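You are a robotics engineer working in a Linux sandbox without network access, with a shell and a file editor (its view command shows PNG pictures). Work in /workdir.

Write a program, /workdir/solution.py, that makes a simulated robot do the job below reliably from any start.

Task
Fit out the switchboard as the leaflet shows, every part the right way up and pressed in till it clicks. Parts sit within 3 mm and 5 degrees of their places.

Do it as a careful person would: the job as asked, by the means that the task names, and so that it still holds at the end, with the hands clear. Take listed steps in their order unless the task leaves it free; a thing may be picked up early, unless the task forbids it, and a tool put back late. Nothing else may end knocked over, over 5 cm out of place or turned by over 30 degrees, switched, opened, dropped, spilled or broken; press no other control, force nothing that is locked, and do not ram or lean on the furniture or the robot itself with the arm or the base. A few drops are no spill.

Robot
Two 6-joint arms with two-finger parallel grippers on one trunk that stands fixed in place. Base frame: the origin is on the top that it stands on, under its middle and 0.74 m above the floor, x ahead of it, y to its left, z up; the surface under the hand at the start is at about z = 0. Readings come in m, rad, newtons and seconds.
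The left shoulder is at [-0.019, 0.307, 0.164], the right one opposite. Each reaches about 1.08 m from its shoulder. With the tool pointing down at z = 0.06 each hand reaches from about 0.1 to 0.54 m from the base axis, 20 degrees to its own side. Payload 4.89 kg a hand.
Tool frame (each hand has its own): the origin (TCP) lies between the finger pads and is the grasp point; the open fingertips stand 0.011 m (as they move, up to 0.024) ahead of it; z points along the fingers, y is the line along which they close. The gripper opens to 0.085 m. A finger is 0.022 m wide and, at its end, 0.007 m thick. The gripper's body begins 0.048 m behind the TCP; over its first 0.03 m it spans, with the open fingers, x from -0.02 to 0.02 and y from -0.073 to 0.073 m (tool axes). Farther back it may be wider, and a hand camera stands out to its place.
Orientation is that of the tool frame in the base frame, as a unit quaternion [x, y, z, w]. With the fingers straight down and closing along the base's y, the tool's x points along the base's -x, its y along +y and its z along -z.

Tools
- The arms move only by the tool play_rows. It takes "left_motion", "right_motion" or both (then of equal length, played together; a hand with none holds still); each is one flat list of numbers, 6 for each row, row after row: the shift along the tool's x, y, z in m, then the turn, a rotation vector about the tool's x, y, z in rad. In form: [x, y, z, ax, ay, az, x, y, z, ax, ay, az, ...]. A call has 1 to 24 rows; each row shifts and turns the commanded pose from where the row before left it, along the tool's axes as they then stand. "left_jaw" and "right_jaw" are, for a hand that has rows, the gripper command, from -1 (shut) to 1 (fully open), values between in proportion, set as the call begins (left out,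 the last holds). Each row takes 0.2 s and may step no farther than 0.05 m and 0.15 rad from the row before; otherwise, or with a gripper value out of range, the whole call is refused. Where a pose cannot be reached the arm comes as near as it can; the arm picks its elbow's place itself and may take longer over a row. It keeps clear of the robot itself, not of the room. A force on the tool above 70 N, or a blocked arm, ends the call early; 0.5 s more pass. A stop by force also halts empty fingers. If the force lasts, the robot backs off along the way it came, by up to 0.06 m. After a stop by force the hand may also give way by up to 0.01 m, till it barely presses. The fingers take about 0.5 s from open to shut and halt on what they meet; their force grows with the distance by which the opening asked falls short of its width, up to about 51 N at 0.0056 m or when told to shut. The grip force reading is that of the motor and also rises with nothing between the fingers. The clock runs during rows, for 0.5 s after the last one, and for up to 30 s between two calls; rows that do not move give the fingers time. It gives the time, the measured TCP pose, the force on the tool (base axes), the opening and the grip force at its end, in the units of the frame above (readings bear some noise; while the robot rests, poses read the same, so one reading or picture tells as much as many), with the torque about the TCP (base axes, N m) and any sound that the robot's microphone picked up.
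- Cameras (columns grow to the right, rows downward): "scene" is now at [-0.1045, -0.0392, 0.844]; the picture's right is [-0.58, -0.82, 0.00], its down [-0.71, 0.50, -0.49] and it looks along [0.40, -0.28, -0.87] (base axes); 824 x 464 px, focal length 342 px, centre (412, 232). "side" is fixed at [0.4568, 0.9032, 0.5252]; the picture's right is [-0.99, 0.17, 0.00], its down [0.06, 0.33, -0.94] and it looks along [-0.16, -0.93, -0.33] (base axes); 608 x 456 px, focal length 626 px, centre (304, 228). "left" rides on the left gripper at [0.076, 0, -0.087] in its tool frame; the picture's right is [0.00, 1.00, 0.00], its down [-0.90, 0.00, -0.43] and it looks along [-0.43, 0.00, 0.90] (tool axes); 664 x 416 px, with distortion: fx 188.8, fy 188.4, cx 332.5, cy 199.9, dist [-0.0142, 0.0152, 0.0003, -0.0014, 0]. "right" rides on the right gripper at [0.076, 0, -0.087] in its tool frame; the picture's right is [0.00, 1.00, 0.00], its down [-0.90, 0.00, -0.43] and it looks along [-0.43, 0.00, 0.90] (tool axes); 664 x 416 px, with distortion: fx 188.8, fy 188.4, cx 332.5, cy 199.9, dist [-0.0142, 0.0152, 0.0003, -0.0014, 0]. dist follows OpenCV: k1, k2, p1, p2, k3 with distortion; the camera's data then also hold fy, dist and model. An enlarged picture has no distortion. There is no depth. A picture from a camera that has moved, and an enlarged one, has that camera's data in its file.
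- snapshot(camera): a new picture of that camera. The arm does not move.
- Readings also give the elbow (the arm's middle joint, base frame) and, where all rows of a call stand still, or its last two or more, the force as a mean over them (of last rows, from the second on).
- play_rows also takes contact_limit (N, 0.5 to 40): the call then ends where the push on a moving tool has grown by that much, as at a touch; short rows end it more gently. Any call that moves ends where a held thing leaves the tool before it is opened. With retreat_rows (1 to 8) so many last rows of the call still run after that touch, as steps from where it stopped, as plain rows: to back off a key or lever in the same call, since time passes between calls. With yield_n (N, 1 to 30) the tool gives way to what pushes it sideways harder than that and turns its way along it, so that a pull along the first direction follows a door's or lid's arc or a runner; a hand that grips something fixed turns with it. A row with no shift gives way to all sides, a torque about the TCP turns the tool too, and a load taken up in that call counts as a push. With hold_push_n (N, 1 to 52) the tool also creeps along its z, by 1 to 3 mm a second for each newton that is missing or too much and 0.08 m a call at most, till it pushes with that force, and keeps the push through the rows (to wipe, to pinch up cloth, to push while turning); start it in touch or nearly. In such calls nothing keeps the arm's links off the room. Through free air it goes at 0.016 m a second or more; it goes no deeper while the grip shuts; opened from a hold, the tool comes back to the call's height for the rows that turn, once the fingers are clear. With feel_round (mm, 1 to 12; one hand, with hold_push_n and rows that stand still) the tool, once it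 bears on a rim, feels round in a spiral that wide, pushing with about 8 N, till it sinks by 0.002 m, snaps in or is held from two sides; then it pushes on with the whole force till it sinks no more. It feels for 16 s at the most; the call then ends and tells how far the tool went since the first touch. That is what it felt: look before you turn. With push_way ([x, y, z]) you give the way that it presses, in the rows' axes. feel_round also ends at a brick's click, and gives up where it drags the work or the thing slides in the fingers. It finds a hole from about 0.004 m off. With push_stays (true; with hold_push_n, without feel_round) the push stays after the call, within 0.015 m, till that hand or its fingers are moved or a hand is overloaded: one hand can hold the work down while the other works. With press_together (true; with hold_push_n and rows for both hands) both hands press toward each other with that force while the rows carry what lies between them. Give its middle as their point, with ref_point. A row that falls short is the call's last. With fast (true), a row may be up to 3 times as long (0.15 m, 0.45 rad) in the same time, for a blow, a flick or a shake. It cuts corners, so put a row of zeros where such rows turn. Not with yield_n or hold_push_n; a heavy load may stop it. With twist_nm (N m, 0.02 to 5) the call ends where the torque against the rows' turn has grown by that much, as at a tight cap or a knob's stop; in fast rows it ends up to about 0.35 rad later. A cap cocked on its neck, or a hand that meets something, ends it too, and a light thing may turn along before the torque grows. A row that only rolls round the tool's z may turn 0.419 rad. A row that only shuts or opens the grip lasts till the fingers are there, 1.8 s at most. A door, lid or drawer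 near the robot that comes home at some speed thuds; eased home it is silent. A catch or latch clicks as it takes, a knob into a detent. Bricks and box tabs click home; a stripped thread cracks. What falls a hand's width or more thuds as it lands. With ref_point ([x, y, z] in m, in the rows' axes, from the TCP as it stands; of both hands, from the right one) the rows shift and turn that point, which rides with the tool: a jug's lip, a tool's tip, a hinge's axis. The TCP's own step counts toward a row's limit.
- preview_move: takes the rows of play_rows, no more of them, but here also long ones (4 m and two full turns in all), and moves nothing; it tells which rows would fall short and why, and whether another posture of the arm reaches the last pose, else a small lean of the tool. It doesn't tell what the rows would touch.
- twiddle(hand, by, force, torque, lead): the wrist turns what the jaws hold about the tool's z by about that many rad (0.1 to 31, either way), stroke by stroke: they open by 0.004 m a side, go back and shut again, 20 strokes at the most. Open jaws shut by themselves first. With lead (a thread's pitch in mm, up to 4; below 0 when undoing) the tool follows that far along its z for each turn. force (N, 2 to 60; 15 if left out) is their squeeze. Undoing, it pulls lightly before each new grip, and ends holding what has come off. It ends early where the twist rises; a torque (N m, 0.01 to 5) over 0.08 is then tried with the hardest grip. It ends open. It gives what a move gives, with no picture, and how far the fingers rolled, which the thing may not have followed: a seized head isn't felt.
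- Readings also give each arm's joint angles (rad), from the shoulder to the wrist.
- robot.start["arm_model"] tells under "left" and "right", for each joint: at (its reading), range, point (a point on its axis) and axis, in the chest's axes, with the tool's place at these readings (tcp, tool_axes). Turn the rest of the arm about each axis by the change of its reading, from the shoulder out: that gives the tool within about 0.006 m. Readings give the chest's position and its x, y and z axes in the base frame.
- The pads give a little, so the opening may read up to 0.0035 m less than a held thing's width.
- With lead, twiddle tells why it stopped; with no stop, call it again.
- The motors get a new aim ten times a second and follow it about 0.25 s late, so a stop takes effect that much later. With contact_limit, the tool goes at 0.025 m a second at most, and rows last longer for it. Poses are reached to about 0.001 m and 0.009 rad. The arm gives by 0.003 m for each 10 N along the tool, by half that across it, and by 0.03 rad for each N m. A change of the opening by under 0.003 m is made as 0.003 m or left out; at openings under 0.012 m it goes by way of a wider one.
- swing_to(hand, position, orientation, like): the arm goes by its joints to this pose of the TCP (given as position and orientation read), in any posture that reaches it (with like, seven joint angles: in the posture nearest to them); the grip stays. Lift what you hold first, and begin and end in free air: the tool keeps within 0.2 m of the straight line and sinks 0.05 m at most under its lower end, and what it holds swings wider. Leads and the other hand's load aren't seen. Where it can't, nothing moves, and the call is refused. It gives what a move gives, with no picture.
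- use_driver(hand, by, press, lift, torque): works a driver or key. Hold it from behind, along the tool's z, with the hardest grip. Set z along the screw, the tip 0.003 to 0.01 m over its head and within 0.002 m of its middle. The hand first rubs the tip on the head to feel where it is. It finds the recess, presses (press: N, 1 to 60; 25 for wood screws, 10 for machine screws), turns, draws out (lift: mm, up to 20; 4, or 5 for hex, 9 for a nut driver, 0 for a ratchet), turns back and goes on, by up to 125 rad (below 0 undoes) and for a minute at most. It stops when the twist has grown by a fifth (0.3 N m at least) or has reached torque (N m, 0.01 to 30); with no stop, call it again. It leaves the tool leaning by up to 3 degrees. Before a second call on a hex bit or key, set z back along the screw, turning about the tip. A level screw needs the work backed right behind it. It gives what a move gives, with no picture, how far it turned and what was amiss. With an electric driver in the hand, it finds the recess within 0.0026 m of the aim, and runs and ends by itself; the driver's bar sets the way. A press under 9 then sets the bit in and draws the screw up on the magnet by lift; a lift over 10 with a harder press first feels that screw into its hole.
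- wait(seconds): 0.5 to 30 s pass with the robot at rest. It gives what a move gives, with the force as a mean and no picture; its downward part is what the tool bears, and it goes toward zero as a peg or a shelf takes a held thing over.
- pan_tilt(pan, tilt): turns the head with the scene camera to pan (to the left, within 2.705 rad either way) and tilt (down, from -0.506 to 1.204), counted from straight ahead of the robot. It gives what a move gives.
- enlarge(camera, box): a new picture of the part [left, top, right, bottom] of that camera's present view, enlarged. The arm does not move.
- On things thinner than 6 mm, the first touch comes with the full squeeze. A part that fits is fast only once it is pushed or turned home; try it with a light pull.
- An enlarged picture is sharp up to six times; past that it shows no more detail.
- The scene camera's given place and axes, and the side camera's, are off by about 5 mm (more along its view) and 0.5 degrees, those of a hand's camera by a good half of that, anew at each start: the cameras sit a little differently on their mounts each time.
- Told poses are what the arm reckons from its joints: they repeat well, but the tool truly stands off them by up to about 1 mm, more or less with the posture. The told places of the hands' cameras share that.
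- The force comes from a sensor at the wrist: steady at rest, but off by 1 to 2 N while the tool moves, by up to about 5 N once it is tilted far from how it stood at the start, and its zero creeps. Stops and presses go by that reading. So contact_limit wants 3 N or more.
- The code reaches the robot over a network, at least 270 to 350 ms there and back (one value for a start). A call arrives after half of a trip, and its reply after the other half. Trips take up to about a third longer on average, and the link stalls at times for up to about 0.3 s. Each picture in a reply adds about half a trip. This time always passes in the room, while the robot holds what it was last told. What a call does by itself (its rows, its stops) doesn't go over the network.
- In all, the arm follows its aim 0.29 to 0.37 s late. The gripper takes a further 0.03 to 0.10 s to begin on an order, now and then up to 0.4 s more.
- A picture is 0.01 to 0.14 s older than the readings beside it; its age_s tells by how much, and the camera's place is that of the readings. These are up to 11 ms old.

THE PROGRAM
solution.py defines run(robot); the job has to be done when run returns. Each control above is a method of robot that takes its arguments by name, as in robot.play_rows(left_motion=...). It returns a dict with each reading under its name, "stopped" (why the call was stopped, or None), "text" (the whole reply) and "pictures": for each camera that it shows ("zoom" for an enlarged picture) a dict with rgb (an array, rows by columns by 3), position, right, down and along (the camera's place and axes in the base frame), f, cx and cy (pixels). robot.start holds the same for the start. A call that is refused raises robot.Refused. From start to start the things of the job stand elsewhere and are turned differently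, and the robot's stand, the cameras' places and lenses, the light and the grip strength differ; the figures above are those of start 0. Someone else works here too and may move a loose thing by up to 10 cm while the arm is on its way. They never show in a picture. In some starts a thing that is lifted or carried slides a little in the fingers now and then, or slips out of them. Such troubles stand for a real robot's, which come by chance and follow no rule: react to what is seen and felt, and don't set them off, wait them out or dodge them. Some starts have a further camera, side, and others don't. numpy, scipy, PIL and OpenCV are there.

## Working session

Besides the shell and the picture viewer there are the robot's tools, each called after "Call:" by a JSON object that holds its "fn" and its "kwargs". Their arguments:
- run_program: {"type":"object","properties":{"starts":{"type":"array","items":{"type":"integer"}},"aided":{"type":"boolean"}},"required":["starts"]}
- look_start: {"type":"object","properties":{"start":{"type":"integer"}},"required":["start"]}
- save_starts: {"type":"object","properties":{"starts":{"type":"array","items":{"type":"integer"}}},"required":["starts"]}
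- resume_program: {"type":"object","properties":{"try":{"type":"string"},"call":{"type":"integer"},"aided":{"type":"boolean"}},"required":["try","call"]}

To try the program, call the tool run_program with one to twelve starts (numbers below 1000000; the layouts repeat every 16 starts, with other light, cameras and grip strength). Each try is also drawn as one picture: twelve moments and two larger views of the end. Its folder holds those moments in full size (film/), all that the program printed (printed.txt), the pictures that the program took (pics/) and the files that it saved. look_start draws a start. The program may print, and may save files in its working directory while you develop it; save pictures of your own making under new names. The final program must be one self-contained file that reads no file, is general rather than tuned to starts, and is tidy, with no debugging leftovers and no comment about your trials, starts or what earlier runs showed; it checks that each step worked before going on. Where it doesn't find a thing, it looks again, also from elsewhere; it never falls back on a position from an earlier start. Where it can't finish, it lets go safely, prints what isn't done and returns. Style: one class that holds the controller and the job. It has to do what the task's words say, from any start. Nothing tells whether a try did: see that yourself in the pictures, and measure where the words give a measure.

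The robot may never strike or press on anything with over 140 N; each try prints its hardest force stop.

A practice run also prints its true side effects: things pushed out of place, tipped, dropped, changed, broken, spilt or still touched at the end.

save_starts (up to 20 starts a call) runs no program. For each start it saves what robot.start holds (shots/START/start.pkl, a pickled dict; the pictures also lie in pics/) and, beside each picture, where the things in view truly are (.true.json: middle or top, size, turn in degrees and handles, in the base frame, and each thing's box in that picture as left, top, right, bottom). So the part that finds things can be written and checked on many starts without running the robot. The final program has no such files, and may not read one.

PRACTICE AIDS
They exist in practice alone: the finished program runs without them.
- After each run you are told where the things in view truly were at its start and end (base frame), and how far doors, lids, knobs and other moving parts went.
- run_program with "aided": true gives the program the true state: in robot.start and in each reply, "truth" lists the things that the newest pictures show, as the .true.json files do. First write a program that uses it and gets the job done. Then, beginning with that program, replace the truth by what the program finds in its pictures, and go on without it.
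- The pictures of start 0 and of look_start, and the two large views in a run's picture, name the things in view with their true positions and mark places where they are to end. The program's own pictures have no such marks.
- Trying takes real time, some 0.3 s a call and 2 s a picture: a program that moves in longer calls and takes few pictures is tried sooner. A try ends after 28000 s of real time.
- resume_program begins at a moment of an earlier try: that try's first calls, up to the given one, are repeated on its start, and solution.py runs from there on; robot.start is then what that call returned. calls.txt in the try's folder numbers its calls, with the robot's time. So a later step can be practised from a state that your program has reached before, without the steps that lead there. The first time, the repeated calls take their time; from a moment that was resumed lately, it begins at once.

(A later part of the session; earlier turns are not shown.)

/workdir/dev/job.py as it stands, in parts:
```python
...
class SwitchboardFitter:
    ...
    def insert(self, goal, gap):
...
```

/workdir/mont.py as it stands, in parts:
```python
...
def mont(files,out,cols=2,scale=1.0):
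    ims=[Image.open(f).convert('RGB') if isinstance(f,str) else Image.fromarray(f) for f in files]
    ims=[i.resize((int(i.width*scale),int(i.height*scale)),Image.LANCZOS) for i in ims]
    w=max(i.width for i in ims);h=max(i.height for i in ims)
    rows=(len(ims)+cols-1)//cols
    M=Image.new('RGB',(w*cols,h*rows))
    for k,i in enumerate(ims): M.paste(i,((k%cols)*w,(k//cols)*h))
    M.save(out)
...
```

```bash
cd /workdir && cat dev/job.py dev/devtools.py dev/e3.py dev/e7.py dev/e8.py dev/lib.py dev/lib2.py dev/sv.py
```

```text
# ------------------------------------------------------------------ the job

FIXTURES = np.array([block(0, 0, 244, 144, 0, BOX_RIM), block(0, 114, 168, 40, 0, REST_TOP),
                     block(0, 300, 400, 200, 0, 300), block(700, 0, 200, 2000, 0, 1000)])
GIVE = 0.3 * MM
SURVEY_LINE = (-0.88, -0.66, -0.44, -0.22, 0.0)
LEFT_PARK = (0.35, 0.38, 0.42)


class SwitchboardFitter:
    def __init__(self, robot):
        self.robot = robot
        self.state = robot.start
        self.aim = self.told_pose()
        self.mount = TOLD_MOUNT
        self.lens = Record(f=188.8, cx=332.5, cy=199.9)
        self.tint = self.box = self.held = None
        self.things = []
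        self.fitted = []

    def note(self, *words):
        pass

    def show(self, tag, view, *items):
        pass

    # ---- moving

    def told_pose(self, hand='right'):
        return rigid(self.state[hand + '_position'], Rotation.from_quat(self.state[hand + '_orientation']).as_rotvec())

    def play(self, poses, opening=None, **options):
        """Take the right hand through these poses; False if it was stopped or fell short."""
        if opening is not None:
            options['right_jaw'] = float(np.clip(2 * opening / FULL_OPENING - 1, -1, 1))
        for first in range(0, len(poses), 24):
            batch = poses[first:first + 24]
            self.state = self.robot.play_rows(right_motion=rows_between([self.aim, *batch]), **options)
            told, stopped = self.told_pose(), self.state['stopped'] or ''
            miss = twist(inverse(batch[-1]) @ told)
            self.note('play', len(batch), options, 'miss', miss * 1e3, 'F', self.state['right_ft_force'], 'open', self.state['right_opening'], self.state['text'].split('head pan')[-1].partition('\n')[2].replace('\n', ' | '))
            give = np.linalg.norm(self.state['right_ft_force']) * GIVE
            if "row's line" in stopped:
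                self.aim = min(batch, key=lambda pose: np.linalg.norm(pose[:3, 3] - told[:3, 3])).copy()
                self.aim[:3, 3] = told[:3, 3]
                return False
            if stopped or np.linalg.norm(miss[:3]) > 2.5 * MM + give or np.linalg.norm(miss[3:]) > 0.025 + 5 * give:
                self.aim = told
                return False
            self.aim = batch[-1]
        return True

    def shift(self, way, stride=0.045, **options):
        return self.play(straight(self.aim, rigid(way) @ self.aim, stride), **options)

    def move(self, target, opening=None, **options):
        return self.play(straight(self.aim, target), opening, **options)

    def travel(self, target, opening=None):
        return self.play(route(self.aim, target, self.travel_height(target)), opening)

    def travel_height(self, target):
        """The height at which the hand, and what it holds, clears everything on the table."""
        points = hand_points(FULL_OPENING / 2)
        if self.held:
            points = np.vstack([points, surroundings(self.held.kind, self.held.pose, 0)])
        hang = -min((points @ pose[2, :3]).min() for pose in (self.aim, target))
        tops = [0.07] + [shift[2] + KINDS[name].size[2] for name, shift in self.fitted]
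        return max(tops) + hang + 0.012

    def set_jaws(self, opening):
        self.play([self.aim], opening)

    def park_left(self):
        start = self.told_pose('left')
        up = raised(start, LEFT_PARK[2] - start[2, 3])
        poses = [start, *straight(start, up), *straight(up, rigid(LEFT_PARK - up[:3, 3]) @ up)]
        for first in range(0, len(poses) - 1, 24):
            self.state = self.robot.play_rows(left_motion=rows_between(poses[first:first + 25]))

    def in_reach(self, target):
        way = route(self.aim, target, self.travel_height(target))
        way = way[::-int(np.ceil(len(way) / 24))][::-1]
        text = self.robot.preview_move(right_motion=rows_between([self.aim, *way]))['text']
        self.note('preview', text[:150])
        return 'short' not in text

    # ---- looking

    def look(self, points=None, box=(166, 15, 498, 223)):
        """An enlarged picture from the hand camera that holds these points."""
        if points is not None:
            pixels = project(Record(pose=self.aim @ self.mount, f=self.lens.f, centre=(self.lens.cx, self.lens.cy)), points)
            low, high = np.maximum(pixels.min(0), (90, 0)), np.minimum(pixels.max(0), (574, 330))
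            half = np.array([1.6, 1]) * max((high - low)[0] / 3.2, (high - low)[1] / 2, 40)
            middle = np.clip((low + high) / 2, half, (664, 416) - half)
            box = np.r_[middle - half, middle + half]
        picture = self.robot.enlarge(camera='right', box=[int(round(edge)) for edge in box])['pictures']['zoom']
        axes = Rotation.from_matrix(np.c_[picture['right'], picture['down'], picture['along']])
        tool = rigid(picture['position'], axes.as_rotvec()) @ inverse(TOLD_MOUNT)
        tool[:3, 3] = (tool[:3, 3] + self.state['right_position']) / 2
        if np.linalg.norm(twist(inverse(self.aim) @ tool)[3:]) > 0.012:
            self.aim = tool
        self.aim = rigid(tool[:3, 3] - self.aim[:3, 3]) @ self.aim
        return Record(image=cv2.GaussianBlur(picture['rgb'].astype(np.float32), (0, 0), 0.8), f=picture['f'],
                      centre=np.array([picture['cx'], picture['cy']]), tool=tool, pose=tool @ self.mount,
                      solids=[(tool, finger_boxes(self.state['right_opening']))])

    def sweep(self):
        views = []
        line = SURVEY_LINE if self.aim[1, 3] < ARM_BASE[1] else SURVEY_LINE[::-1]
        for y in line:
            self.travel(pointing_down((0.3, y, 0.3), np.pi / 2), FULL_OPENING)
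            views.append(self.look())
        return views

    def set_up(self):
        self.park_left()
        self.move(raised(self.aim, max(0.34 - self.aim[2, 3], 0.01)))
        views = self.sweep()
        self.tint = table_tint(views)
        box = find_things(views, self.tint, ['box'])[0].pose
        box = box @ flat(0, 0, 0, np.pi * (box[0, 1] < 0))
        close = [view for view in views if abs(view.tool[1, 3] - box[1, 3]) < 0.2]
        for heading, lean, offset, height in ((270, 0, (0.04, 0.02), 0.2), (180, 25, (0.03, 0), 0.19), (90, 0, (0.04, -0.02), 0.17)):
            self.travel(pointing_down((*(box[:2, 3] + offset), height), np.radians(heading), np.radians(lean)))
            close.append(self.look(surroundings(KINDS['box'], box, 25 * MM)))
        self.mount, self.box, state = solve_mount(close, box, self.mount)
        self.note('mount', state[:11] * 1e3, state[11:] * 1e3, 'box', twist(self.box) * 1e3)
        for view in close:
            self.show('box', view, (KINDS['box'], self.box))
        for view in views:
            view.pose = view.tool @ self.mount
        self.things = [thing for thing in find_things(views, self.tint, list(KINDS)) if thing.name != 'box']
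        for thing in self.things:
            self.note('found', thing.name, thing.pose[:3, 3] * 1e3, round(np.degrees(yaw_of(thing.pose))), round(thing.merit, 2), np.array(thing.detail))

    # ---- planning

    def obstacles(self, without=None):
        return ([(self.box, FIXTURES)] + [(self.box @ rigid(shift), KINDS[name].inner) for name, shift in self.fitted]
                + [bounds(thing) for thing in self.things if thing is not without])

    def shortfall(self, tool, opening, margin, without=None):
        """How far above this pose the hand has to stay to keep clear of everything."""
        return max(0, margin - headroom(apply(tool, hand_points(opening)), self.obstacles(without), margin))

    def grip_options(self, things, goal):
        """Ways to take one of the things that also serve to fit it, the best first."""
        options = []
        for grip in grips_for(things[0].name):
            place = goal @ grip.pose
            if arm_margin(place) < -0.02:
                continue
            gap = self.shortfall(place, grip.width + 4 * MM, 0.7 * MM)
            place = raised(place, gap)
            for thing in things:
                grasp = thing.pose @ grip.pose
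                margin = min(column_margin(grasp, 0.125), column_margin(place, 0.125))
                if gap < 0.015 and margin > 0 and not self.shortfall(grasp, grip.width + 9 * MM, 2 * MM, thing):
                    options.append(Record(thing=thing, grip=grip, gap=gap, poses=(grasp, place),
                                          cost=grip.cost + gap / 0.005 + max(0, 0.018 - margin) / 0.003))
        return sorted(options, key=lambda option: option.cost)

    def staging_options(self, things):
        """Ways to take one of the things and stand it on a free spot within easy reach, the best first."""
        takes = []
        for grip in grips_for(things[0].name):
            for thing in things:
                grasp = thing.pose @ grip.pose
                margin = column_margin(grasp, 0.125)
                if margin > 0 and not self.shortfall(grasp, grip.width + 9 * MM, 2 * MM, thing):
                    takes.append((grip.cost + max(0, 0.018 - margin) / 0.003, thing, grip))
        spots = [self.box @ flat(x, y, 0) for x in (-0.3, -0.25, -0.2, 0.2, 0.25, 0.3) for y in (0.03, 0.07, 0.11)]
        spots = [spot for spot in spots if headroom(spot[None, :3, 3], self.obstacles(), 0.05) > -MM]
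        options = []
        for cost, thing, grip in sorted(takes, key=lambda take: take[0])[:8]:
            for spot in sorted(spots, key=lambda spot: np.linalg.norm(spot[:2, 3] - thing.pose[:2, 3])):
                place = spot @ grip.pose
                if column_margin(place, 0.125) > 0.015 and not self.shortfall(place, grip.width + 9 * MM, 2 * MM):
                    options.append(Record(thing=thing, grip=grip, spot=spot, poses=(thing.pose @ grip.pose, place), cost=cost))
                    break
        return options

    def first_in_reach(self, options):
        for option in options[:8]:
            if all(self.in_reach(outward(pose, -4 * MM)) for pose in option.poses):
                return option

    # ---- handling

    def pick(self, thing, grip):
        kind = KINDS[thing.name]
        self.travel(raised(thing.pose @ grip.pose, 0.05), grip.width + 9 * MM)
        view = self.look(surroundings(kind, thing.pose, 20 * MM))
        fit = fit_level([view], kind, thing.pose, 5 * MM, 0.08, lift=0.5 * MM)
        self.note('pick', thing.name, twist(inverse(thing.pose) @ fit.pose) * 1e3, fit.support, likeness(view, kind, fit.pose))
        self.show('pick', view, (kind, fit.pose))
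        grasp = fit.pose @ grip.pose
        self.move(raised(grasp, 0.018))
        self.move(grasp, contact_limit=8)
        self.set_jaws(0)
        self.held = Record(name=thing.name, kind=kind, pose=inverse(grip.pose), grip=grip, support=0.8)
        self.things = [other for other in self.things if other is not thing]
        self.shift((0, 0, 0.05))
        view = self.look(surroundings(kind, self.aim @ self.held.pose, 15 * MM))
        self.show('held', view, (kind, self.refit_held(view).pose))

    def set_down(self, spot):
        held = self.held
        self.travel(raised(spot, 0.008) @ inverse(held.pose))
        self.shift((0, 0, -0.009), 2 * MM, contact_limit=4)
        self.set_jaws(held.grip.width + 9 * MM)
        self.things.append(Record(name=held.name, pose=spot))
        self.held = None

    def refit_held(self, view):
        held = self.held
        fit = fit_held(view, held.kind, view.tool @ held.pose, held.grip, held.support - 0.08)
        held.pose, held.support = inverse(view.tool) @ fit.pose, fit.support
        self.note('held', twist(held.grip.pose @ held.pose) * 1e3, round(fit.support, 2), round(fit.count), likeness(view, held.kind, fit.pose))
        return fit

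    def anchor(self, view, solids=()):
        """Shift a view, and the hand's reckoned place, so that the switchboard lies where it is known to."""
        board = assembly(self.fitted)
        fit = refine_pose([view], board, self.box, [1 * MM] * 3 + [1e-4] * 3, solids, (1.5, 1.1, 0.8, 0.6, 0.4))
        back = rigid(self.box[:3, 3] - fit.pose[:3, 3])
        self.note('anchor', back[:3, 3] * 1e3, round(fit.support, 2), round(fit.count))
        view.pose, view.tool = back @ view.pose, back @ view.tool
        view.solids = [(back @ pose, boxes) for pose, boxes in view.solids]
        self.aim = back @ self.aim

    def sight_held(self, goal):
        """Where the held part is, by a picture that shows it together with the switchboard."""
        held = self.held
        view = self.look(np.vstack([surroundings(held.kind, pose, 25 * MM) for pose in (goal, self.aim @ held.pose)]))
        self.refit_held(view)
        self.anchor(view, [(view.tool @ held.pose, held.kind.inner)])
        self.show('align', view, (held.kind, view.tool @ held.pose), (assembly(self.fitted), self.box))
        self.note('at', twist(inverse(goal) @ view.tool @ held.pose) * 1e3)
        return view.tool @ held.pose

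    def align(self, goal, hover, tolerance):
        """Hang the held part at a hover pose, turned as its goal; gives its pose there."""
        for _ in range(4):
            pose = self.sight_held(goal)
            if (np.abs(twist(inverse(goal) @ pose)[3:]) < tolerance).all():
                break
            tool = hover @ inverse(self.held.pose)
            self.play([tool @ rigid(turn=(0, 0, 0.03)), *straight(tool @ rigid(turn=(0, 0, 0.03)), tool)])
        return pose

    def insert(self, goal, gap):
        hover = raised(goal, 0.037)
        self.travel(hover @ inverse(self.held.pose))
        pose = self.align(goal, hover, (0.02, 0.02, 0.012))
        way = goal[:3, 3] - pose[:3, 3]
        self.shift(way * (1, 1, 0))
        self.shift((0, 0, way[2] + gap), 2 * MM, contact_limit=6)
        self.note('inserted', (self.aim @ self.held.pose)[2, 3] - goal[2, 3])
        self.set_jaws(self.held.grip.width + 4 * MM)
        kind, self.held = self.held.kind, None
        self.shift((0, 0, 0.025))
        view = self.look(surroundings(kind, goal, 30 * MM)); self.anchor(view)
        fit = refine_pose([view], kind, goal, [2e-3] * 3 + [.03] * 3, reaches=(2, 1.5, 1, .7, .5)); self.show('loose', view, (kind, fit.pose))
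        self.note('loose', twist(inverse(goal) @ fit.pose) * 1e3, fit.support)

    def press(self, point, opening=0.0):
        """Press at a point with the edge of the fingertips, harder and harder, until something snaps."""
        grip = make_grip((0, 0, 0), 270, 16, opening / MM)
        touch = rigid(point - self.box[:3, 3]) @ self.box @ grip.pose @ rigid((FINGER_WIDTH / 2, 0, 0))
        self.travel(raised(touch, 0.003), opening)
        for _ in range(7):
            self.shift((0, 0, -0.00399), MM)
            self.note('z', (self.told_pose()[2, 3] - touch[2, 3]) * 1e3)
            if 'heard' in self.state['text'] or self.state['stopped'] or self.state['right_ft_force'][2] > 48:
                break
        self.move(raised(touch, 0.025))


import pickle, time, os
np.set_printoptions(precision=2, suppress=True, linewidth=250)
def dump_state(s):
    return {k: v for k, v in vars(s).items() if k not in ('robot', 'state', 'log', 'count')}
class Dev(SwitchboardFitter):
    def __init__(s, robot):
        s.log = open('log.txt', 'w'); s.count = 0; s.calls = 0
        class Counted:
            Refused = robot.Refused; start = robot.start
            def __getattr__(_, name):
                def call(**kw):
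                    s.calls += 1
                    r = getattr(robot, name)(**kw)
                    if 'truth' in r: s.truth = r['truth']
                    return r
                return call
        super().__init__(Counted())
    def note(s, *w):
        print(f"[{s.calls} {s.state['time']:.0f}]", *[round(x, 2) if isinstance(x, float) and abs(x) > 0.2 else x for x in w], file=s.log, flush=True)
    def show(s, tag, view, *items):
        s.count += 1
        raw = dict(vars(view)); raw['image'] = cv2.imencode('.png', np.clip(view.image, 0, 255).astype(np.uint8))[1]
        pickle.dump((raw, [(dict(vars(k)), p) for k, p in items]), open(f'v{s.calls:04d}_{s.count:03d}_{tag}.pkl', 'wb'))
    def save(s, tag):
        pickle.dump(dump_state(s), open(f'state_{tag}.pkl', 'wb')); s.note('SAVED', tag)
    def load(s, path):
        vars(s).update(pickle.load(open(path, 'rb')))
def run(robot):
    s = Dev(robot); s.load('/workdir/runs/011_start2/state_setup.pkl')
    frame = [t for t in s.things if t.name == 'grid frame'][0]
    s.pick(frame, make_grip((0, 25, 4), 270, 0, 23.9)); s.save('held')
    kind = KINDS['grid frame']
    seat = s.box @ flat(0, 0, (BOX_RIM - 10) * MM)
    hover = raised(seat, 0.024)
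    pose = s.aim @ s.held.pose
    beside = hover @ flat(-0.07, 0.012, 0)
    start = hover.copy(); start[1, 3] = pose[1, 3]
    s.move(raised(s.aim, hover[2, 3] - pose[2, 3]))
    s.move(start @ inverse(s.held.pose)); s.move(beside @ inverse(s.held.pose))
    def check(tag):
        v = s.look(np.vstack([surroundings(kind, seat, 15 * MM), surroundings(kind, s.aim @ s.held.pose, 10 * MM)]))
        s.refit_held(v); s.anchor(v, [(v.tool @ s.held.pose, kind.inner)])
        s.show(tag, v, (kind, v.tool @ s.held.pose), (KINDS['box'], s.box))
        s.note('at', twist(inverse(seat) @ v.tool @ s.held.pose) * 1e3)
        return v.tool @ s.held.pose
    for _ in range(3):
        p = check('beside')
        if np.abs(twist(inverse(seat) @ p)[3:] / (8, 5, 2.5)).max() < 1e-3: break
        goal = beside @ inverse(s.held.pose)
        s.play([goal @ rigid(turn=(0, 0, 0.03)), goal])
    s.save('beside')
    s.shift(hover[:3, 3] - p[:3, 3]); s.shift((0, 0, -0.012))
    p = check('over'); s.save('over')
    for _ in range(4):
        s.shift((0, 0, -0.004), 0.001, contact_limit=8)
        s.note('z', (s.told_pose() @ s.held.pose)[2, 3] - seat[2, 3], s.state['right_torque'])
        if s.state['stopped']: break
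    check('down'); s.save('down')
def run(robot):
    s = Dev(robot); s.load('/workdir/runs/019_start2/state_m1.pkl'); s.things = [t for t in s.things if t.name != 'box']
    for i, (name, x, y) in list(enumerate(slots()))[2:]:
        shift = np.array([x, y, 36]) * MM; goal = s.box @ rigid(shift)
        for _ in range(2):
            things = [t for t in s.things if t.name == name]
            o = s.first_in_reach(s.grip_options(things, goal))
            if o: break
            o = s.first_in_reach(s.staging_options(things))
            s.note('== stage', name, o.grip.label, o.cost)
            s.pick(o.thing, o.grip); s.set_down(o.spot)
        s.note('==', name, o.grip.label, o.gap * 1e3, o.cost)
        s.pick(o.thing, o.grip)
        s.insert(goal, o.gap)
        s.press(goal, KINDS[name])
        s.fitted.append((name, shift)); s.save(f'm{i}')
def run(robot):
    s = Dev(robot); s.load('/workdir/runs/020_start2/state_m13.pkl')
    name = 'cover plate'; kind = KINDS[name]
    shift = np.array([0, 0, 52]) * MM; goal = s.box @ rigid(shift)
    things = [t for t in s.things if t.name == name]
    for t in things:
        if (t.pose[:3, 0] @ goal[:3, 0]) < 0: t.pose = t.pose @ flat(0, 0, 0, np.pi)
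    os_ = s.grip_options(things, goal); s.note([(o.grip.label, round(o.gap * 1e3, 1), round(o.cost, 1)) for o in os_])
    o = s.first_in_reach(os_)
    s.pick(o.thing, o.grip); s.save('held')
    hover = raised(goal, 0.029); pose = s.aim @ s.held.pose
    start = hover.copy(); start[1, 3] = pose[1, 3]
    s.shift((0, 0, hover[2, 3] - pose[2, 3]))
    s.move(start @ inverse(s.held.pose)); s.sight_held(start)
    s.move(hover @ inverse(s.held.pose), contact_limit=4)
    for _ in range(2):
        pose = s.align(goal, hover, (0.012, 0.008, 0.0025))
        if abs(twist(inverse(goal) @ pose)[5]) < 0.0025: break
    s.save('hover')
    gap = s.shortfall(goal @ inverse(s.held.pose), 0.018, 0.7 * MM); s.note('gap', gap)
    way = goal[:3, 3] - pose[:3, 3]
    s.shift(way * (1, 1, 0)); s.shift((0, 0, way[2] + gap), 2 * MM, contact_limit=5)
    s.sight_held(goal); s.save('low')
    s.set_jaws(0.018); s.held = None; s.shift((0, 0, 0.04))
    def free():
        view = s.look(surroundings(kind, goal, 15 * MM))
        fit = refine_pose([view], kind, goal, [2e-3] * 3 + [.03] * 3, reaches=(3, 2, 1.5, 1, .7, .5)); s.show('loose', view, (kind, fit.pose))
        s.note('loose', twist(inverse(goal) @ fit.pose) * 1e3, fit.support, [t for t in s.truth if 'cover' in t['name']])
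        return fit.pose
    p = free(); s.save('free')
    if p[2, 3] - goal[2, 3] < 0.004:
        s.press(apply(goal, (0, 0.0035, 0.0135))); s.shift((0, 0, 0.02), opening=0.06); free()
        s.fitted.append((name, shift)); s.save('cover')
import sys,pickle,glob,os,time
sys.path.insert(0,'/workdir');sys.path.insert(0,'/workdir/dev')
from off import *
for _f in ('parts','detect','paths'): exec(compile(open(f'/workdir/dev/{_f}.py').read(),_f,'exec'))
from lib import *
exec(compile(open('/workdir/dev/job.py').read(),'job','exec'))
def offline(path):
    s=SwitchboardFitter.__new__(SwitchboardFitter);vars(s).update(pickle.load(open(glob.glob('/workdir/runs/'+path)[0],'rb')));return s
# show saved views: sv.py rundir cols scale pattern...
from lib import *
def render(f,over=True):
    raw,items=pickle.load(open(f,'rb'));v=Record(**raw);v.raw=cv2.imdecode(v.image,1);v.image=v.raw.astype(np.float32)
    img=np.clip((v.raw/max(np.percentile(v.raw,99.5),80))**0.75*255,0,255).astype(np.uint8)
    items=[(Record(**k),p) for k,p in items]
    if over:
      for k,p in items: img=draw(v,k,p,[(q,o.inner) for o,q in items if o is not k],img=img,k=1)
    cv2.putText(img,os.path.basename(f)[:-4],(4,14),0,.5,(255,255,0))
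    return img
def vload(f):
    raw,items=pickle.load(open(f,'rb'));v=Record(**raw);v.raw=cv2.imdecode(v.image,1);v.image=v.raw.astype(np.float32)
    return v,[(Record(**k),p) for k,p in items]
if __name__=='__main__':
    d=glob.glob(f'/workdir/runs/{sys.argv[1]}*')[0]
    fs=[f for p in sys.argv[4:] for f in sorted(glob.glob(f'{d}/v*{p}*.pkl'))]
    mont([render(f,not os.environ.get('RAW')) for f in fs],'/workdir/tmp/a.png',int(sys.argv[2]),float(sys.argv[3]));print(len(fs))
```

View /workdir/start0/pics/000_scene.png

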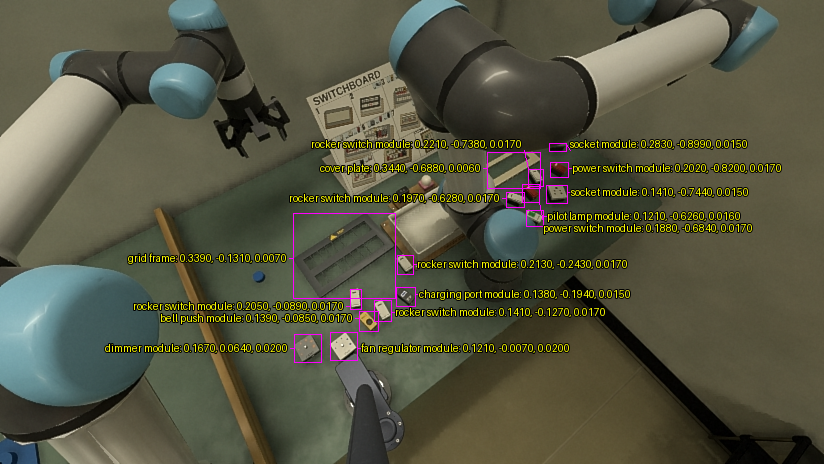

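```bash
cd /workdir && ls runs runs/021_start2 runs/021_start2/film tmp && cat runs/021_start2/log.txt | sed 's/miss \[[^]]*\]//' | cut -c1-220 | tail -50; cat dev/off.py mont.py
```

```text
runs:
002_start2
003_start2
004_start2
005_start2
006_start0
006_start1
006_start3
006_start4
006_start5
006_start7
006_start8
006_start9
007_start2
008_start2
009_start2
010_start2
011_start2
012_start2
013_start2
014_start2
015_start2
016_start2
017_start2
018_start2
019_start2
020_start2
021_start2

runs/021_start2:
calls.txt
film
film.png
log.txt
pics
printed.txt
solution.py
state_cover.pkl
state_free.pkl
state_held.pkl
state_hover.pkl
state_low.pkl
v0381_001_pick.pkl
v0386_002_held.pkl
v0389_003_align.pkl
v0391_004_align.pkl
v0393_005_align.pkl
v0395_006_align.pkl
v0397_007_align.pkl
v0400_008_align.pkl
v0403_009_loose.pkl
v0410_010_loose.pkl

runs/021_start2/film:
00_186s.png
01_209s.png
02_233s.png
03_272s.png
04_303s.png
05_340s.png
06_379s.png
07_421s.png
08_470s.png
09_550s.png
10_612s.png
11_673s.png

tmp:
M2.npy
a.png
b.png
leaf.png
o1.txt
o2.txt
[382 625] play 1 {}  F [0.7, -0.2, -0.1] open 0.0228 
[383 626] play 1 {'contact_limit': 8}  F [0.0, -0.7, -0.1] open 0.0228 
[384 628] play 1 {'right_jaw': -1.0}  F [-0.1, -0.5, 0.0] open 0.0131 
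[385 629] play 2 {}  F [-0.2, -0.5, -0.9] open 0.0131 
[386 629] held [ 0.6   0.2   0.12 -2.12 -0.83 -0.21] 0.91 257 0.83
[386 629] SAVED held
[387 631] play 1 {}  F [0.7, -0.5, -0.9] open 0.0131 
[388 633] play 3 {}  F [-0.1, -0.3, -1.6] open 0.0131 
[389 633] held [ 0.61  0.24  0.19 -1.96 -0.23 -0.5 ] 0.97 256 0.78
[389 633] anchor [0. 0. 0.] 0.0 0
[389 633] at [ 0.4   0.2  -0.23  6.87  6.57  1.22]
[390 645] play 6 {'contact_limit': 4}  F [-0.6, -1.3, -1.3] open 0.0137 
[391 645] held [  0.79   0.58  -0.35  28.04 -23.68   4.3 ] 0.91 258 0.56
[391 645] anchor [-0.43 -0.01 -0.21] 0.56 532
[391 645] at [  0.2   -0.67  28.36  36.16 -16.3    5.3 ]
[392 647] play 2 {}  F [-0.1, -1.1, -1.0] open 0.0137 
[393 647] held [  0.78   0.51  -0.3   29.28 -23.74   4.77] 0.92 258 0.58
[393 647] anchor [-0.47 -0.12 -0.25] 0.53 548
[393 647] at [-0.86  0.48 29.68 10.18  5.2  -3.28]
[394 649] play 2 {}  F [0.0, -0.8, -1.0] open 0.0137 
[395 649] held [  0.78   0.5   -0.3   29.15 -23.69   4.84] 0.93 258 0.58
[395 649] anchor [-0.59 -0.23 -0.06] 0.54 536
[395 649] at [ 0.64  0.46 29.16 10.11  3.97 -4.11]
[396 652] play 2 {}  F [0.0, -0.6, -0.7] open 0.0137 
[397 652] held [  0.77   0.48  -0.31  29.04 -23.83   4.96] 0.93 258 0.58
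[397 652] anchor [-0.39 -0.22 -0.44] 0.54 543
[397 652] at [-0.52  0.37 28.91 10.05  2.59 -2.44]
[397 652] SAVED hover
[397 652] gap 0.011545367989316303
[398 654] play 1 {}  F [0.0, -0.7, -0.6] open 0.0137 
[399 656] play 9 {'contact_limit': 5}  F [-0.5, 0.0, -0.7] open 0.0137 
[400 656] held [  0.8    0.45  -0.27  29.2  -23.13   5.17] 0.91 259 0.52
[400 656] anchor [-0.28  0.09 -0.61] 0.57 470
[400 656] at [-0.37  0.63 11.07 10.77  3.33 -2.28]
[400 656] SAVED low
[401 658] play 1 {'right_jaw': -0.5764705882352942}  F [-0.2, -0.1, 0.1] open 0.0184 
[402 660] play 1 {}  F [0.0, -0.5, -0.3] open 0.0184 
[403 660] loose [ 0.48 -0.24  1.76  3.08  4.82 -1.11] 0.79 [{'name': 'cover plate', 'centre': [0.273, -0.4, 0.059], 'size': [0.252, 0.152, 0.012], 'yaw': -90.0, 'tilt': 0, 'foot_top_z': [0.053, 0.065]}]
[403 660] SAVED free
[404 664] play 13 {'right_jaw': -1.0}  F [-0.5, -1.1, 0.4] open 0.0 
[405 666] play 4 {}  F [-0.4, -0.8, 2.2] open 0.0 
[405 666] z -0.67
[406 668] play 4 {}  F [-4.4, 1.0, 16.8] open 0.0 
[406 668] z -0.67
[407 669] play 4 {}  F [-8.3, 1.8, 27.0] open 0.0 heard: snap
[407 669] z -1.97
[408 670] play 1 {}  F [0.3, 0.7, 0.1] open 0.0 
[409 672] play 1 {'right_jaw': 0.4117647058823528}  F [0.1, -0.5, 0.1] open 0.06 
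[410 672] loose [ 0.38 -0.04  0.47  0.7   3.39 -1.95] 0.71 [{'name': 'cover plate', 'centre': [0.273, -0.4, 0.058], 'size': [0.252, 0.152, 0.012], 'yaw': -90.0, 'tilt': 0, 'foot_top_z': [0.052, 0.064]}]
[410 672] SAVED cover
import pickle,sys,glob,os
sys.path.insert(0,'/workdir/dev');sys.path.insert(0,'/workdir')
from core import *
from mont import mont
np.set_printoptions(precision=2,suppress=True,linewidth=170)
M0=np.eye(4);M0[:3,:3]=np.c_[[0,1,0],[-np.cos(np.radians(25.5)),0,-np.sin(np.radians(25.5))],[-np.sin(np.radians(25.5)),0,np.cos(np.radians(25.5))]];M0[:3,3]=[0.0767,0,-0.087]
def load(f,M=M0):
    p=pickle.load(open(f,'rb'))
    C=np.eye(4);C[:3,:3]=Rotation.from_matrix(np.c_[p['right'],p['down'],p['along']]).as_matrix();C[:3,3]=p['position']
    tool=C@inverse(M0);tool[:3,3]=(tool[:3,3]+p['tool'][0])/2
    return Record(raw=p['rgb'],image=cv2.GaussianBlur(p['rgb'].astype(np.float32),(0,0),0.8),f=p['f'],centre=np.array([p['cx'],p['cy']]),tool=tool,pose=tool@M,solids=[],name=os.path.basename(f))
def draw(v,model,pose,solids=(),img=None,k=2,reach=0.5):
    if img is None:
        img=cv2.resize(np.clip((v.raw/255.)**0.7*255,0,255).astype(np.uint8),None,fx=k,fy=k,interpolation=cv2.INTER_CUBIC)
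    s=match_edges(v,model,pose,solids,reach*MM)
    if len(s.points):
        e=edge_errors(v,s,pose)
        for p,st,w,ee in zip(s.pixels,s.stride,s.weight,e):
            a=((p-st*0.25+0.5)*k-0.5)*16;b=((p+st*0.25+0.5)*k-0.5)*16
            cv2.line(img,tuple(a.astype(int)),tuple(b.astype(int)),(0,255,0) if w>0.2 and abs(ee)<0.25*MM else (255,0,255),1,cv2.LINE_AA,4)
    return img
I6=np.eye(6)
def planar(ext,step,aext,astep): return move_grid((I6[0],ext*MM,step*MM),(I6[1],ext*MM,step*MM),(I6[5],np.radians(aext),np.radians(astep)))
def mk(*e,inner=None): return Record(edges=np.vstack(e),inner=np.array(inner if inner else [block(0,0,0,0,-99,-99)]))
def gridded(v,pose,hw,hl,ppm,tick=5,off=(0,0),gain=0.6):
    raw=Record(**vars(v));raw.image=v.raw.astype(np.float32)
    im=rectify(raw,pose@flat(off[0]*MM,off[1]*MM,0),hw*MM,hl*MM,MM/ppm)
    im=np.ascontiguousarray((np.clip(im/max(np.percentile(im,99.5),60),0,1)**gain*255).astype(np.uint8))
    o=im.copy()
    for x in range(int(np.ceil((off[0]-hw)/tick))*tick,int(off[0]+hw)+1,tick):
        u=int(round((x-off[0]+hw)*ppm-.5));cv2.line(o,(u,0),(u,9999),(0,255,255),1)
    for y in range(int(np.ceil((off[1]-hl)/tick))*tick,int(off[1]+hl)+1,tick):
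        u=int(round((hl-y+off[1])*ppm-.5));cv2.line(o,(0,u),(9999,u),(0,255,255),1)
    im=cv2.addWeighted(im,.7,o,.3,0)
    for x in range(int(np.ceil((off[0]-hw)/tick))*tick,int(off[0]+hw)+1,tick):
        if x%(2*tick)==0:cv2.putText(im,str(x),(int((x-off[0]+hw)*ppm)+1,10),0,.35,(255,0,255))
    for y in range(int(np.ceil((off[1]-hl)/tick))*tick,int(off[1]+hl)+1,tick):
        if y%(2*tick)==0:cv2.putText(im,str(y),(0,int((hl-y+off[1])*ppm)-1),0,.35,(255,0,255))
    return im
def locate(v,m,x,y,a,ext=2.5,z=0,aext=1.5):
    T=search_pose(v,m,flat(x,y,z,np.radians(a)),(),planar(ext,0.2,aext,0.25))
    return refine_pose([v],m,T,[3e-3,3e-3,2e-4,.001,.001,.02]).pose
def side(T,axis,d):
    n=np.array(axis,float);P=np.eye(4);P[:3,:3]=np.c_[np.cross(EZ,n),EZ,n];P[:3,3]=n*d*MM;return T@P
def tri(obs):
    A=np.zeros((3,3));b=np.zeros(3)
    for v,px in obs:
        d=unit(v.pose[:3,:3]@np.r_[(np.array(px)-v.centre)/v.f,1]);P=np.eye(3)-np.outer(d,d);A+=P;b+=P@v.pose[:3,3]
    return np.linalg.solve(A,b)
def pfit(build,par,free,views,poses,groups,reaches=(1.5,1.0,0.6,0.45,0.4),solids=(),fixz=True,vs=0.25e-3):
    """joint fit of params, object poses (x,y,z,yaw) and per-view shifts. groups[i]=index of pose for view i"""
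    par=dict(par);poses=list(poses);base=[v.pose.copy() for v in views];sh=np.zeros((len(views),3));p0=dict(par)
    for reach in reaches:
        m=build(**par);n=len(free)+4*len(poses)+3*len(views);H=np.zeros((n,n));g=np.zeros(n);rows=[]
        dm=[]
        for k in free:
            e=1e-6;m2=build(**{**par,k:par[k]+e})
            if m2.edges.shape!=m.edges.shape: e=-e;m2=build(**{**par,k:par[k]+e})
            dm.append((m2.edges-m.edges)/e)
        for i,v in enumerate(views):
            T=poses[groups[i]];s=match_edges(v,m,T,solids,reach*MM)
            if not len(s.points):continue
            e=edge_errors(v,s,T);S=edge_slopes(v,s,T);J=np.zeros((len(e),n))
            E=m.edges[s.keep];off=unit(s.points-E[:,:3])
            for j,d in enumerate(dm): J[:,j]=((d[s.keep,:3]+d[s.keep,12:13]*off)*S[:,:3]).sum(1)
            k=len(free)+4*groups[i];J[:,k:k+4]=S[:,[0,1,2,5]]
            k=len(free)+4*len(poses)+3*i;J[:,k:k+3]=-S[:,:3]@T[:3,:3].T
            rows.append((J,e,s.weight,np.maximum(.3*reach*MM,.4/s.scale)))
        J,e,w,gr=[np.concatenate(x) for x in zip(*rows)]
        pr=np.r_[np.full(len(free),1/2.**2),np.tile([1e4,1e4,1/(3e-4 if fixz else 3e-3)**2,1e2],len(poses)),np.full(3*len(views),1/vs**2)]
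        x0=np.r_[[par[k]-p0[k] for k in free],np.zeros(4*len(poses)),sh.ravel()];x=np.zeros(n)
        for it in range(8):
            W=w/(1+((e+J@x)/gr)**2)/(3*gr)**2;H=J.T*W@J+np.diag(pr)
            x=np.linalg.solve(H,-J.T@(W*e)-pr*x0)
        for j,k in enumerate(free):par[k]+=x[j]
        for j in range(len(poses)):
            d=x[len(free)+4*j:][:4];poses[j]=poses[j]@flat(*d)
        sh+=x[len(free)+4*len(poses):].reshape(-1,3)
        for v,b,d in zip(views,base,sh):v.pose=rigid(d)@b
    sd=np.sqrt(np.diag(np.linalg.inv(H)))
    print('  '.join(f'{k}={par[k]:.2f}({sd[j]:.2f})' for j,k in enumerate(free)),'| inl',round(float((w*(np.abs(e+J@x)<2*gr)).mean()),2),'shift sd',sh.std(0)*1e3,[(T[:3,3]*1e3,round(np.degrees(yaw_of(T)),2)) for T in poses])
    return par,poses
import sys
from PIL import Image
def mont(files,out,cols=2,scale=1.0):
    ims=[Image.open(f).convert('RGB') if isinstance(f,str) else Image.fromarray(f) for f in files]
    ims=[i.resize((int(i.width*scale),int(i.height*scale)),Image.LANCZOS) for i in ims]
    w=max(i.width for i in ims);h=max(i.height for i in ims)
    rows=(len(ims)+cols-1)//cols
    M=Image.new('RGB',(w*cols,h*rows))
    for k,i in enumerate(ims): M.paste(i,((k%cols)*w,(k//cols)*h))
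    M.save(out)
if __name__=='__main__':
    mont(sys.argv[4:],sys.argv[1],int(sys.argv[2]),float(sys.argv[3]))
```

View /workdir/runs/021_start2/film.png

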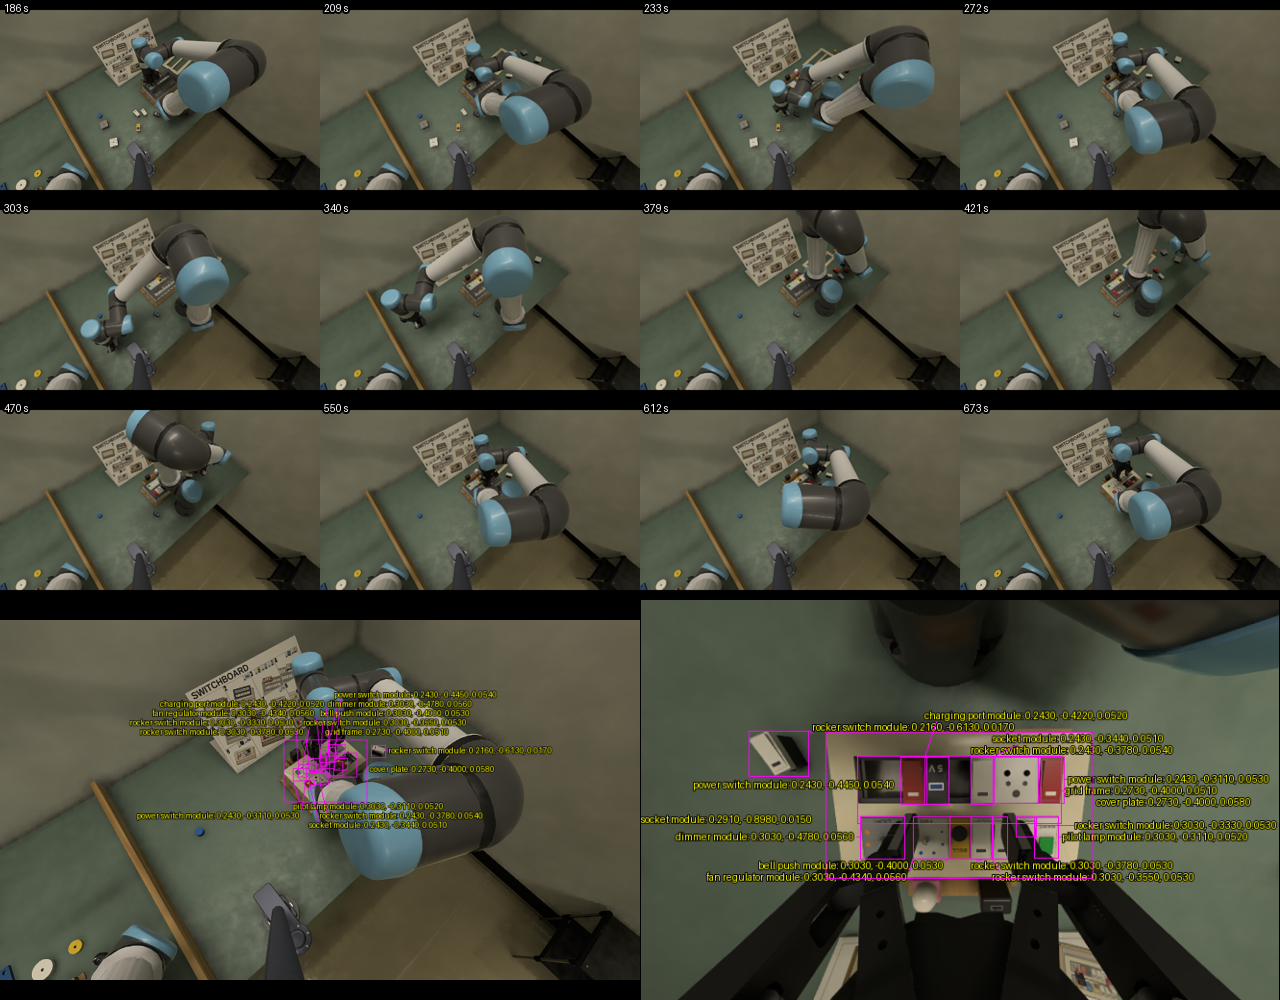

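View /workdir/tmp/leaf.png

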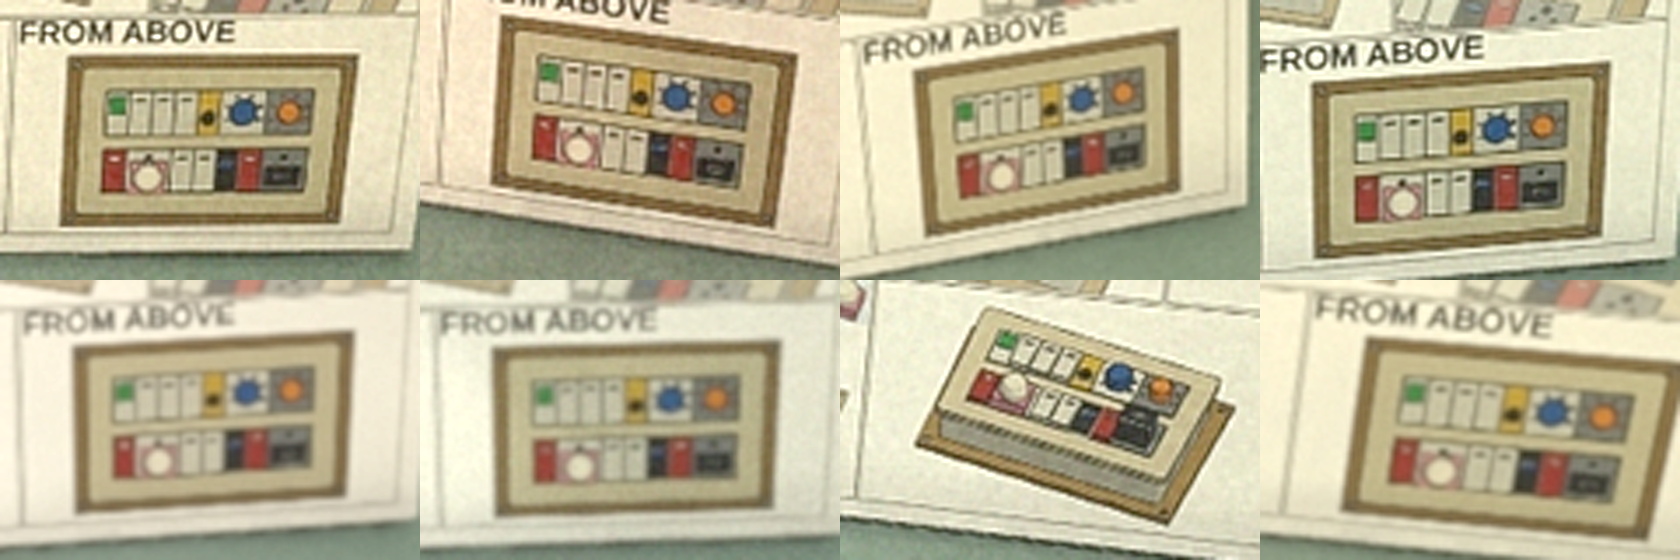

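```bash
cd /workdir && ls runs/005_start2 | head -80; ls runs/004_start2 runs/003_start2 | head -60
```

```text
bell_00.pkl
bell_00.png
bell_10.pkl
bell_10.png
bell_20.pkl
bell_20.png
box_00.pkl
box_00.png
box_10.pkl
box_10.png
box_20.pkl
box_20.png
boxc_00.pkl
boxc_00.png
boxc_01.pkl
boxc_01.png
boxc_10.pkl
boxc_10.png
boxc_11.pkl
boxc_11.png
boxc_20.pkl
boxc_20.png
boxc_21.pkl
boxc_21.png
calls.txt
charger_00.pkl
charger_00.png
charger_01.pkl
charger_01.png
charger_11.pkl
charger_11.png
charger_20.pkl
charger_20.png
charger_21.pkl
charger_21.png
cover_00.pkl
cover_00.png
cover_10.pkl
cover_10.png
cover_20.pkl
cover_20.png
coverc_00.pkl
coverc_00.png
coverc_01.pkl
coverc_01.png
coverc_10.pkl
coverc_10.png
coverc_11.pkl
coverc_11.png
coverc_20.pkl
coverc_20.png
coverc_21.pkl
coverc_21.png
dimmer_00.pkl
dimmer_00.png
dimmer_10.pkl
dimmer_10.png
dimmer_20.pkl
dimmer_20.png
fan_00.pkl
fan_00.png
fan_01.pkl
fan_01.png
fan_10.pkl
fan_10.png
fan_11.pkl
fan_11.png
fan_20.pkl
fan_20.png
fan_21.pkl
fan_21.png
film
film.png
frame_00.pkl
frame_00.png
frame_10.pkl
frame_10.png
frame_20.pkl
frame_20.png
framec_00.pkl
runs/003_start2:
a0.pkl
a0.png
a1.pkl
a1.png
a2.pkl
a2.png
a3.pkl
a3.png
b0.pkl
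b0.png
b1.pkl
b1.png
b2.pkl
b2.png
b3.pkl
b3.png
b4.pkl
b4.png
c0.pkl
c0.png
c1.pkl
c1.png
c2.pkl
c2.png
c3.pkl
c3.png
c4.pkl
c4.png
calls.txt
film
film.png
pics
printed.txt
s0.pkl
s0.png
solution.py

runs/004_start2:
calls.txt
film
film.png
pics
printed.txt
solution.py
```

```bash
cd /workdir && ls runs/005_start2/*.png | xargs -n1 basename | sed 's/_.*//' | sort -u | tr '\n' ' '; python3 - <<'E'
import glob,sys,numpy as np
sys.path.insert(0,'/workdir')
from PIL import Image
from mont import mont
fs=[f for p in ('charger','lamp','knob','blue','orange') for f in sorted(glob.glob(f'/workdir/runs/005_start2/*{p}*.png'))]
fs=list(dict.fromkeys(fs));print(fs,Image.open(fs[0]).size)
ims=[]
for f in fs:
    a=np.array(Image.open(f).convert('RGB'));a=np.clip((a/max(np.percentile(a,99.5),80))**0.7*255,0,255).astype(np.uint8);ims.append(a)
mont(ims,'/workdir/tmp/a.png',4,0.62)
E
```

```text
bell box boxc charger cover coverc dimmer fan film.png frame framec knobb knobo lamp pilot post.png power rocker sockg sockw usb ['/workdir/runs/005_start2/charger_00.png', '/workdir/runs/005_start2/charger_01.png', '/workdir/runs/005_start2/charger_11.png', '/workdir/runs/005_start2/charger_20.png', '/workdir/runs/005_start2/charger_21.png', '/workdir/runs/005_start2/lamp_00.png', '/workdir/runs/005_start2/lamp_01.png', '/workdir/runs/005_start2/lamp_11.png', '/workdir/runs/005_start2/lamp_20.png', '/workdir/runs/005_start2/lamp_21.png', '/workdir/runs/005_start2/knobb_00.png', '/workdir/runs/005_start2/knobb_01.png', '/workdir/runs/005_start2/knobb_10.png', '/workdir/runs/005_start2/knobb_11.png', '/workdir/runs/005_start2/knobb_20.png', '/workdir/runs/005_start2/knobb_21.png', '/workdir/runs/005_start2/knobo_00.png', '/workdir/runs/005_start2/knobo_01.png', '/workdir/runs/005_start2/knobo_10.png',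 '/workdir/runs/005_start2/knobo_11.png', '/workdir/runs/005_start2/knobo_20.png', '/workdir/runs/005_start2/knobo_21.png'] (664, 415)
```

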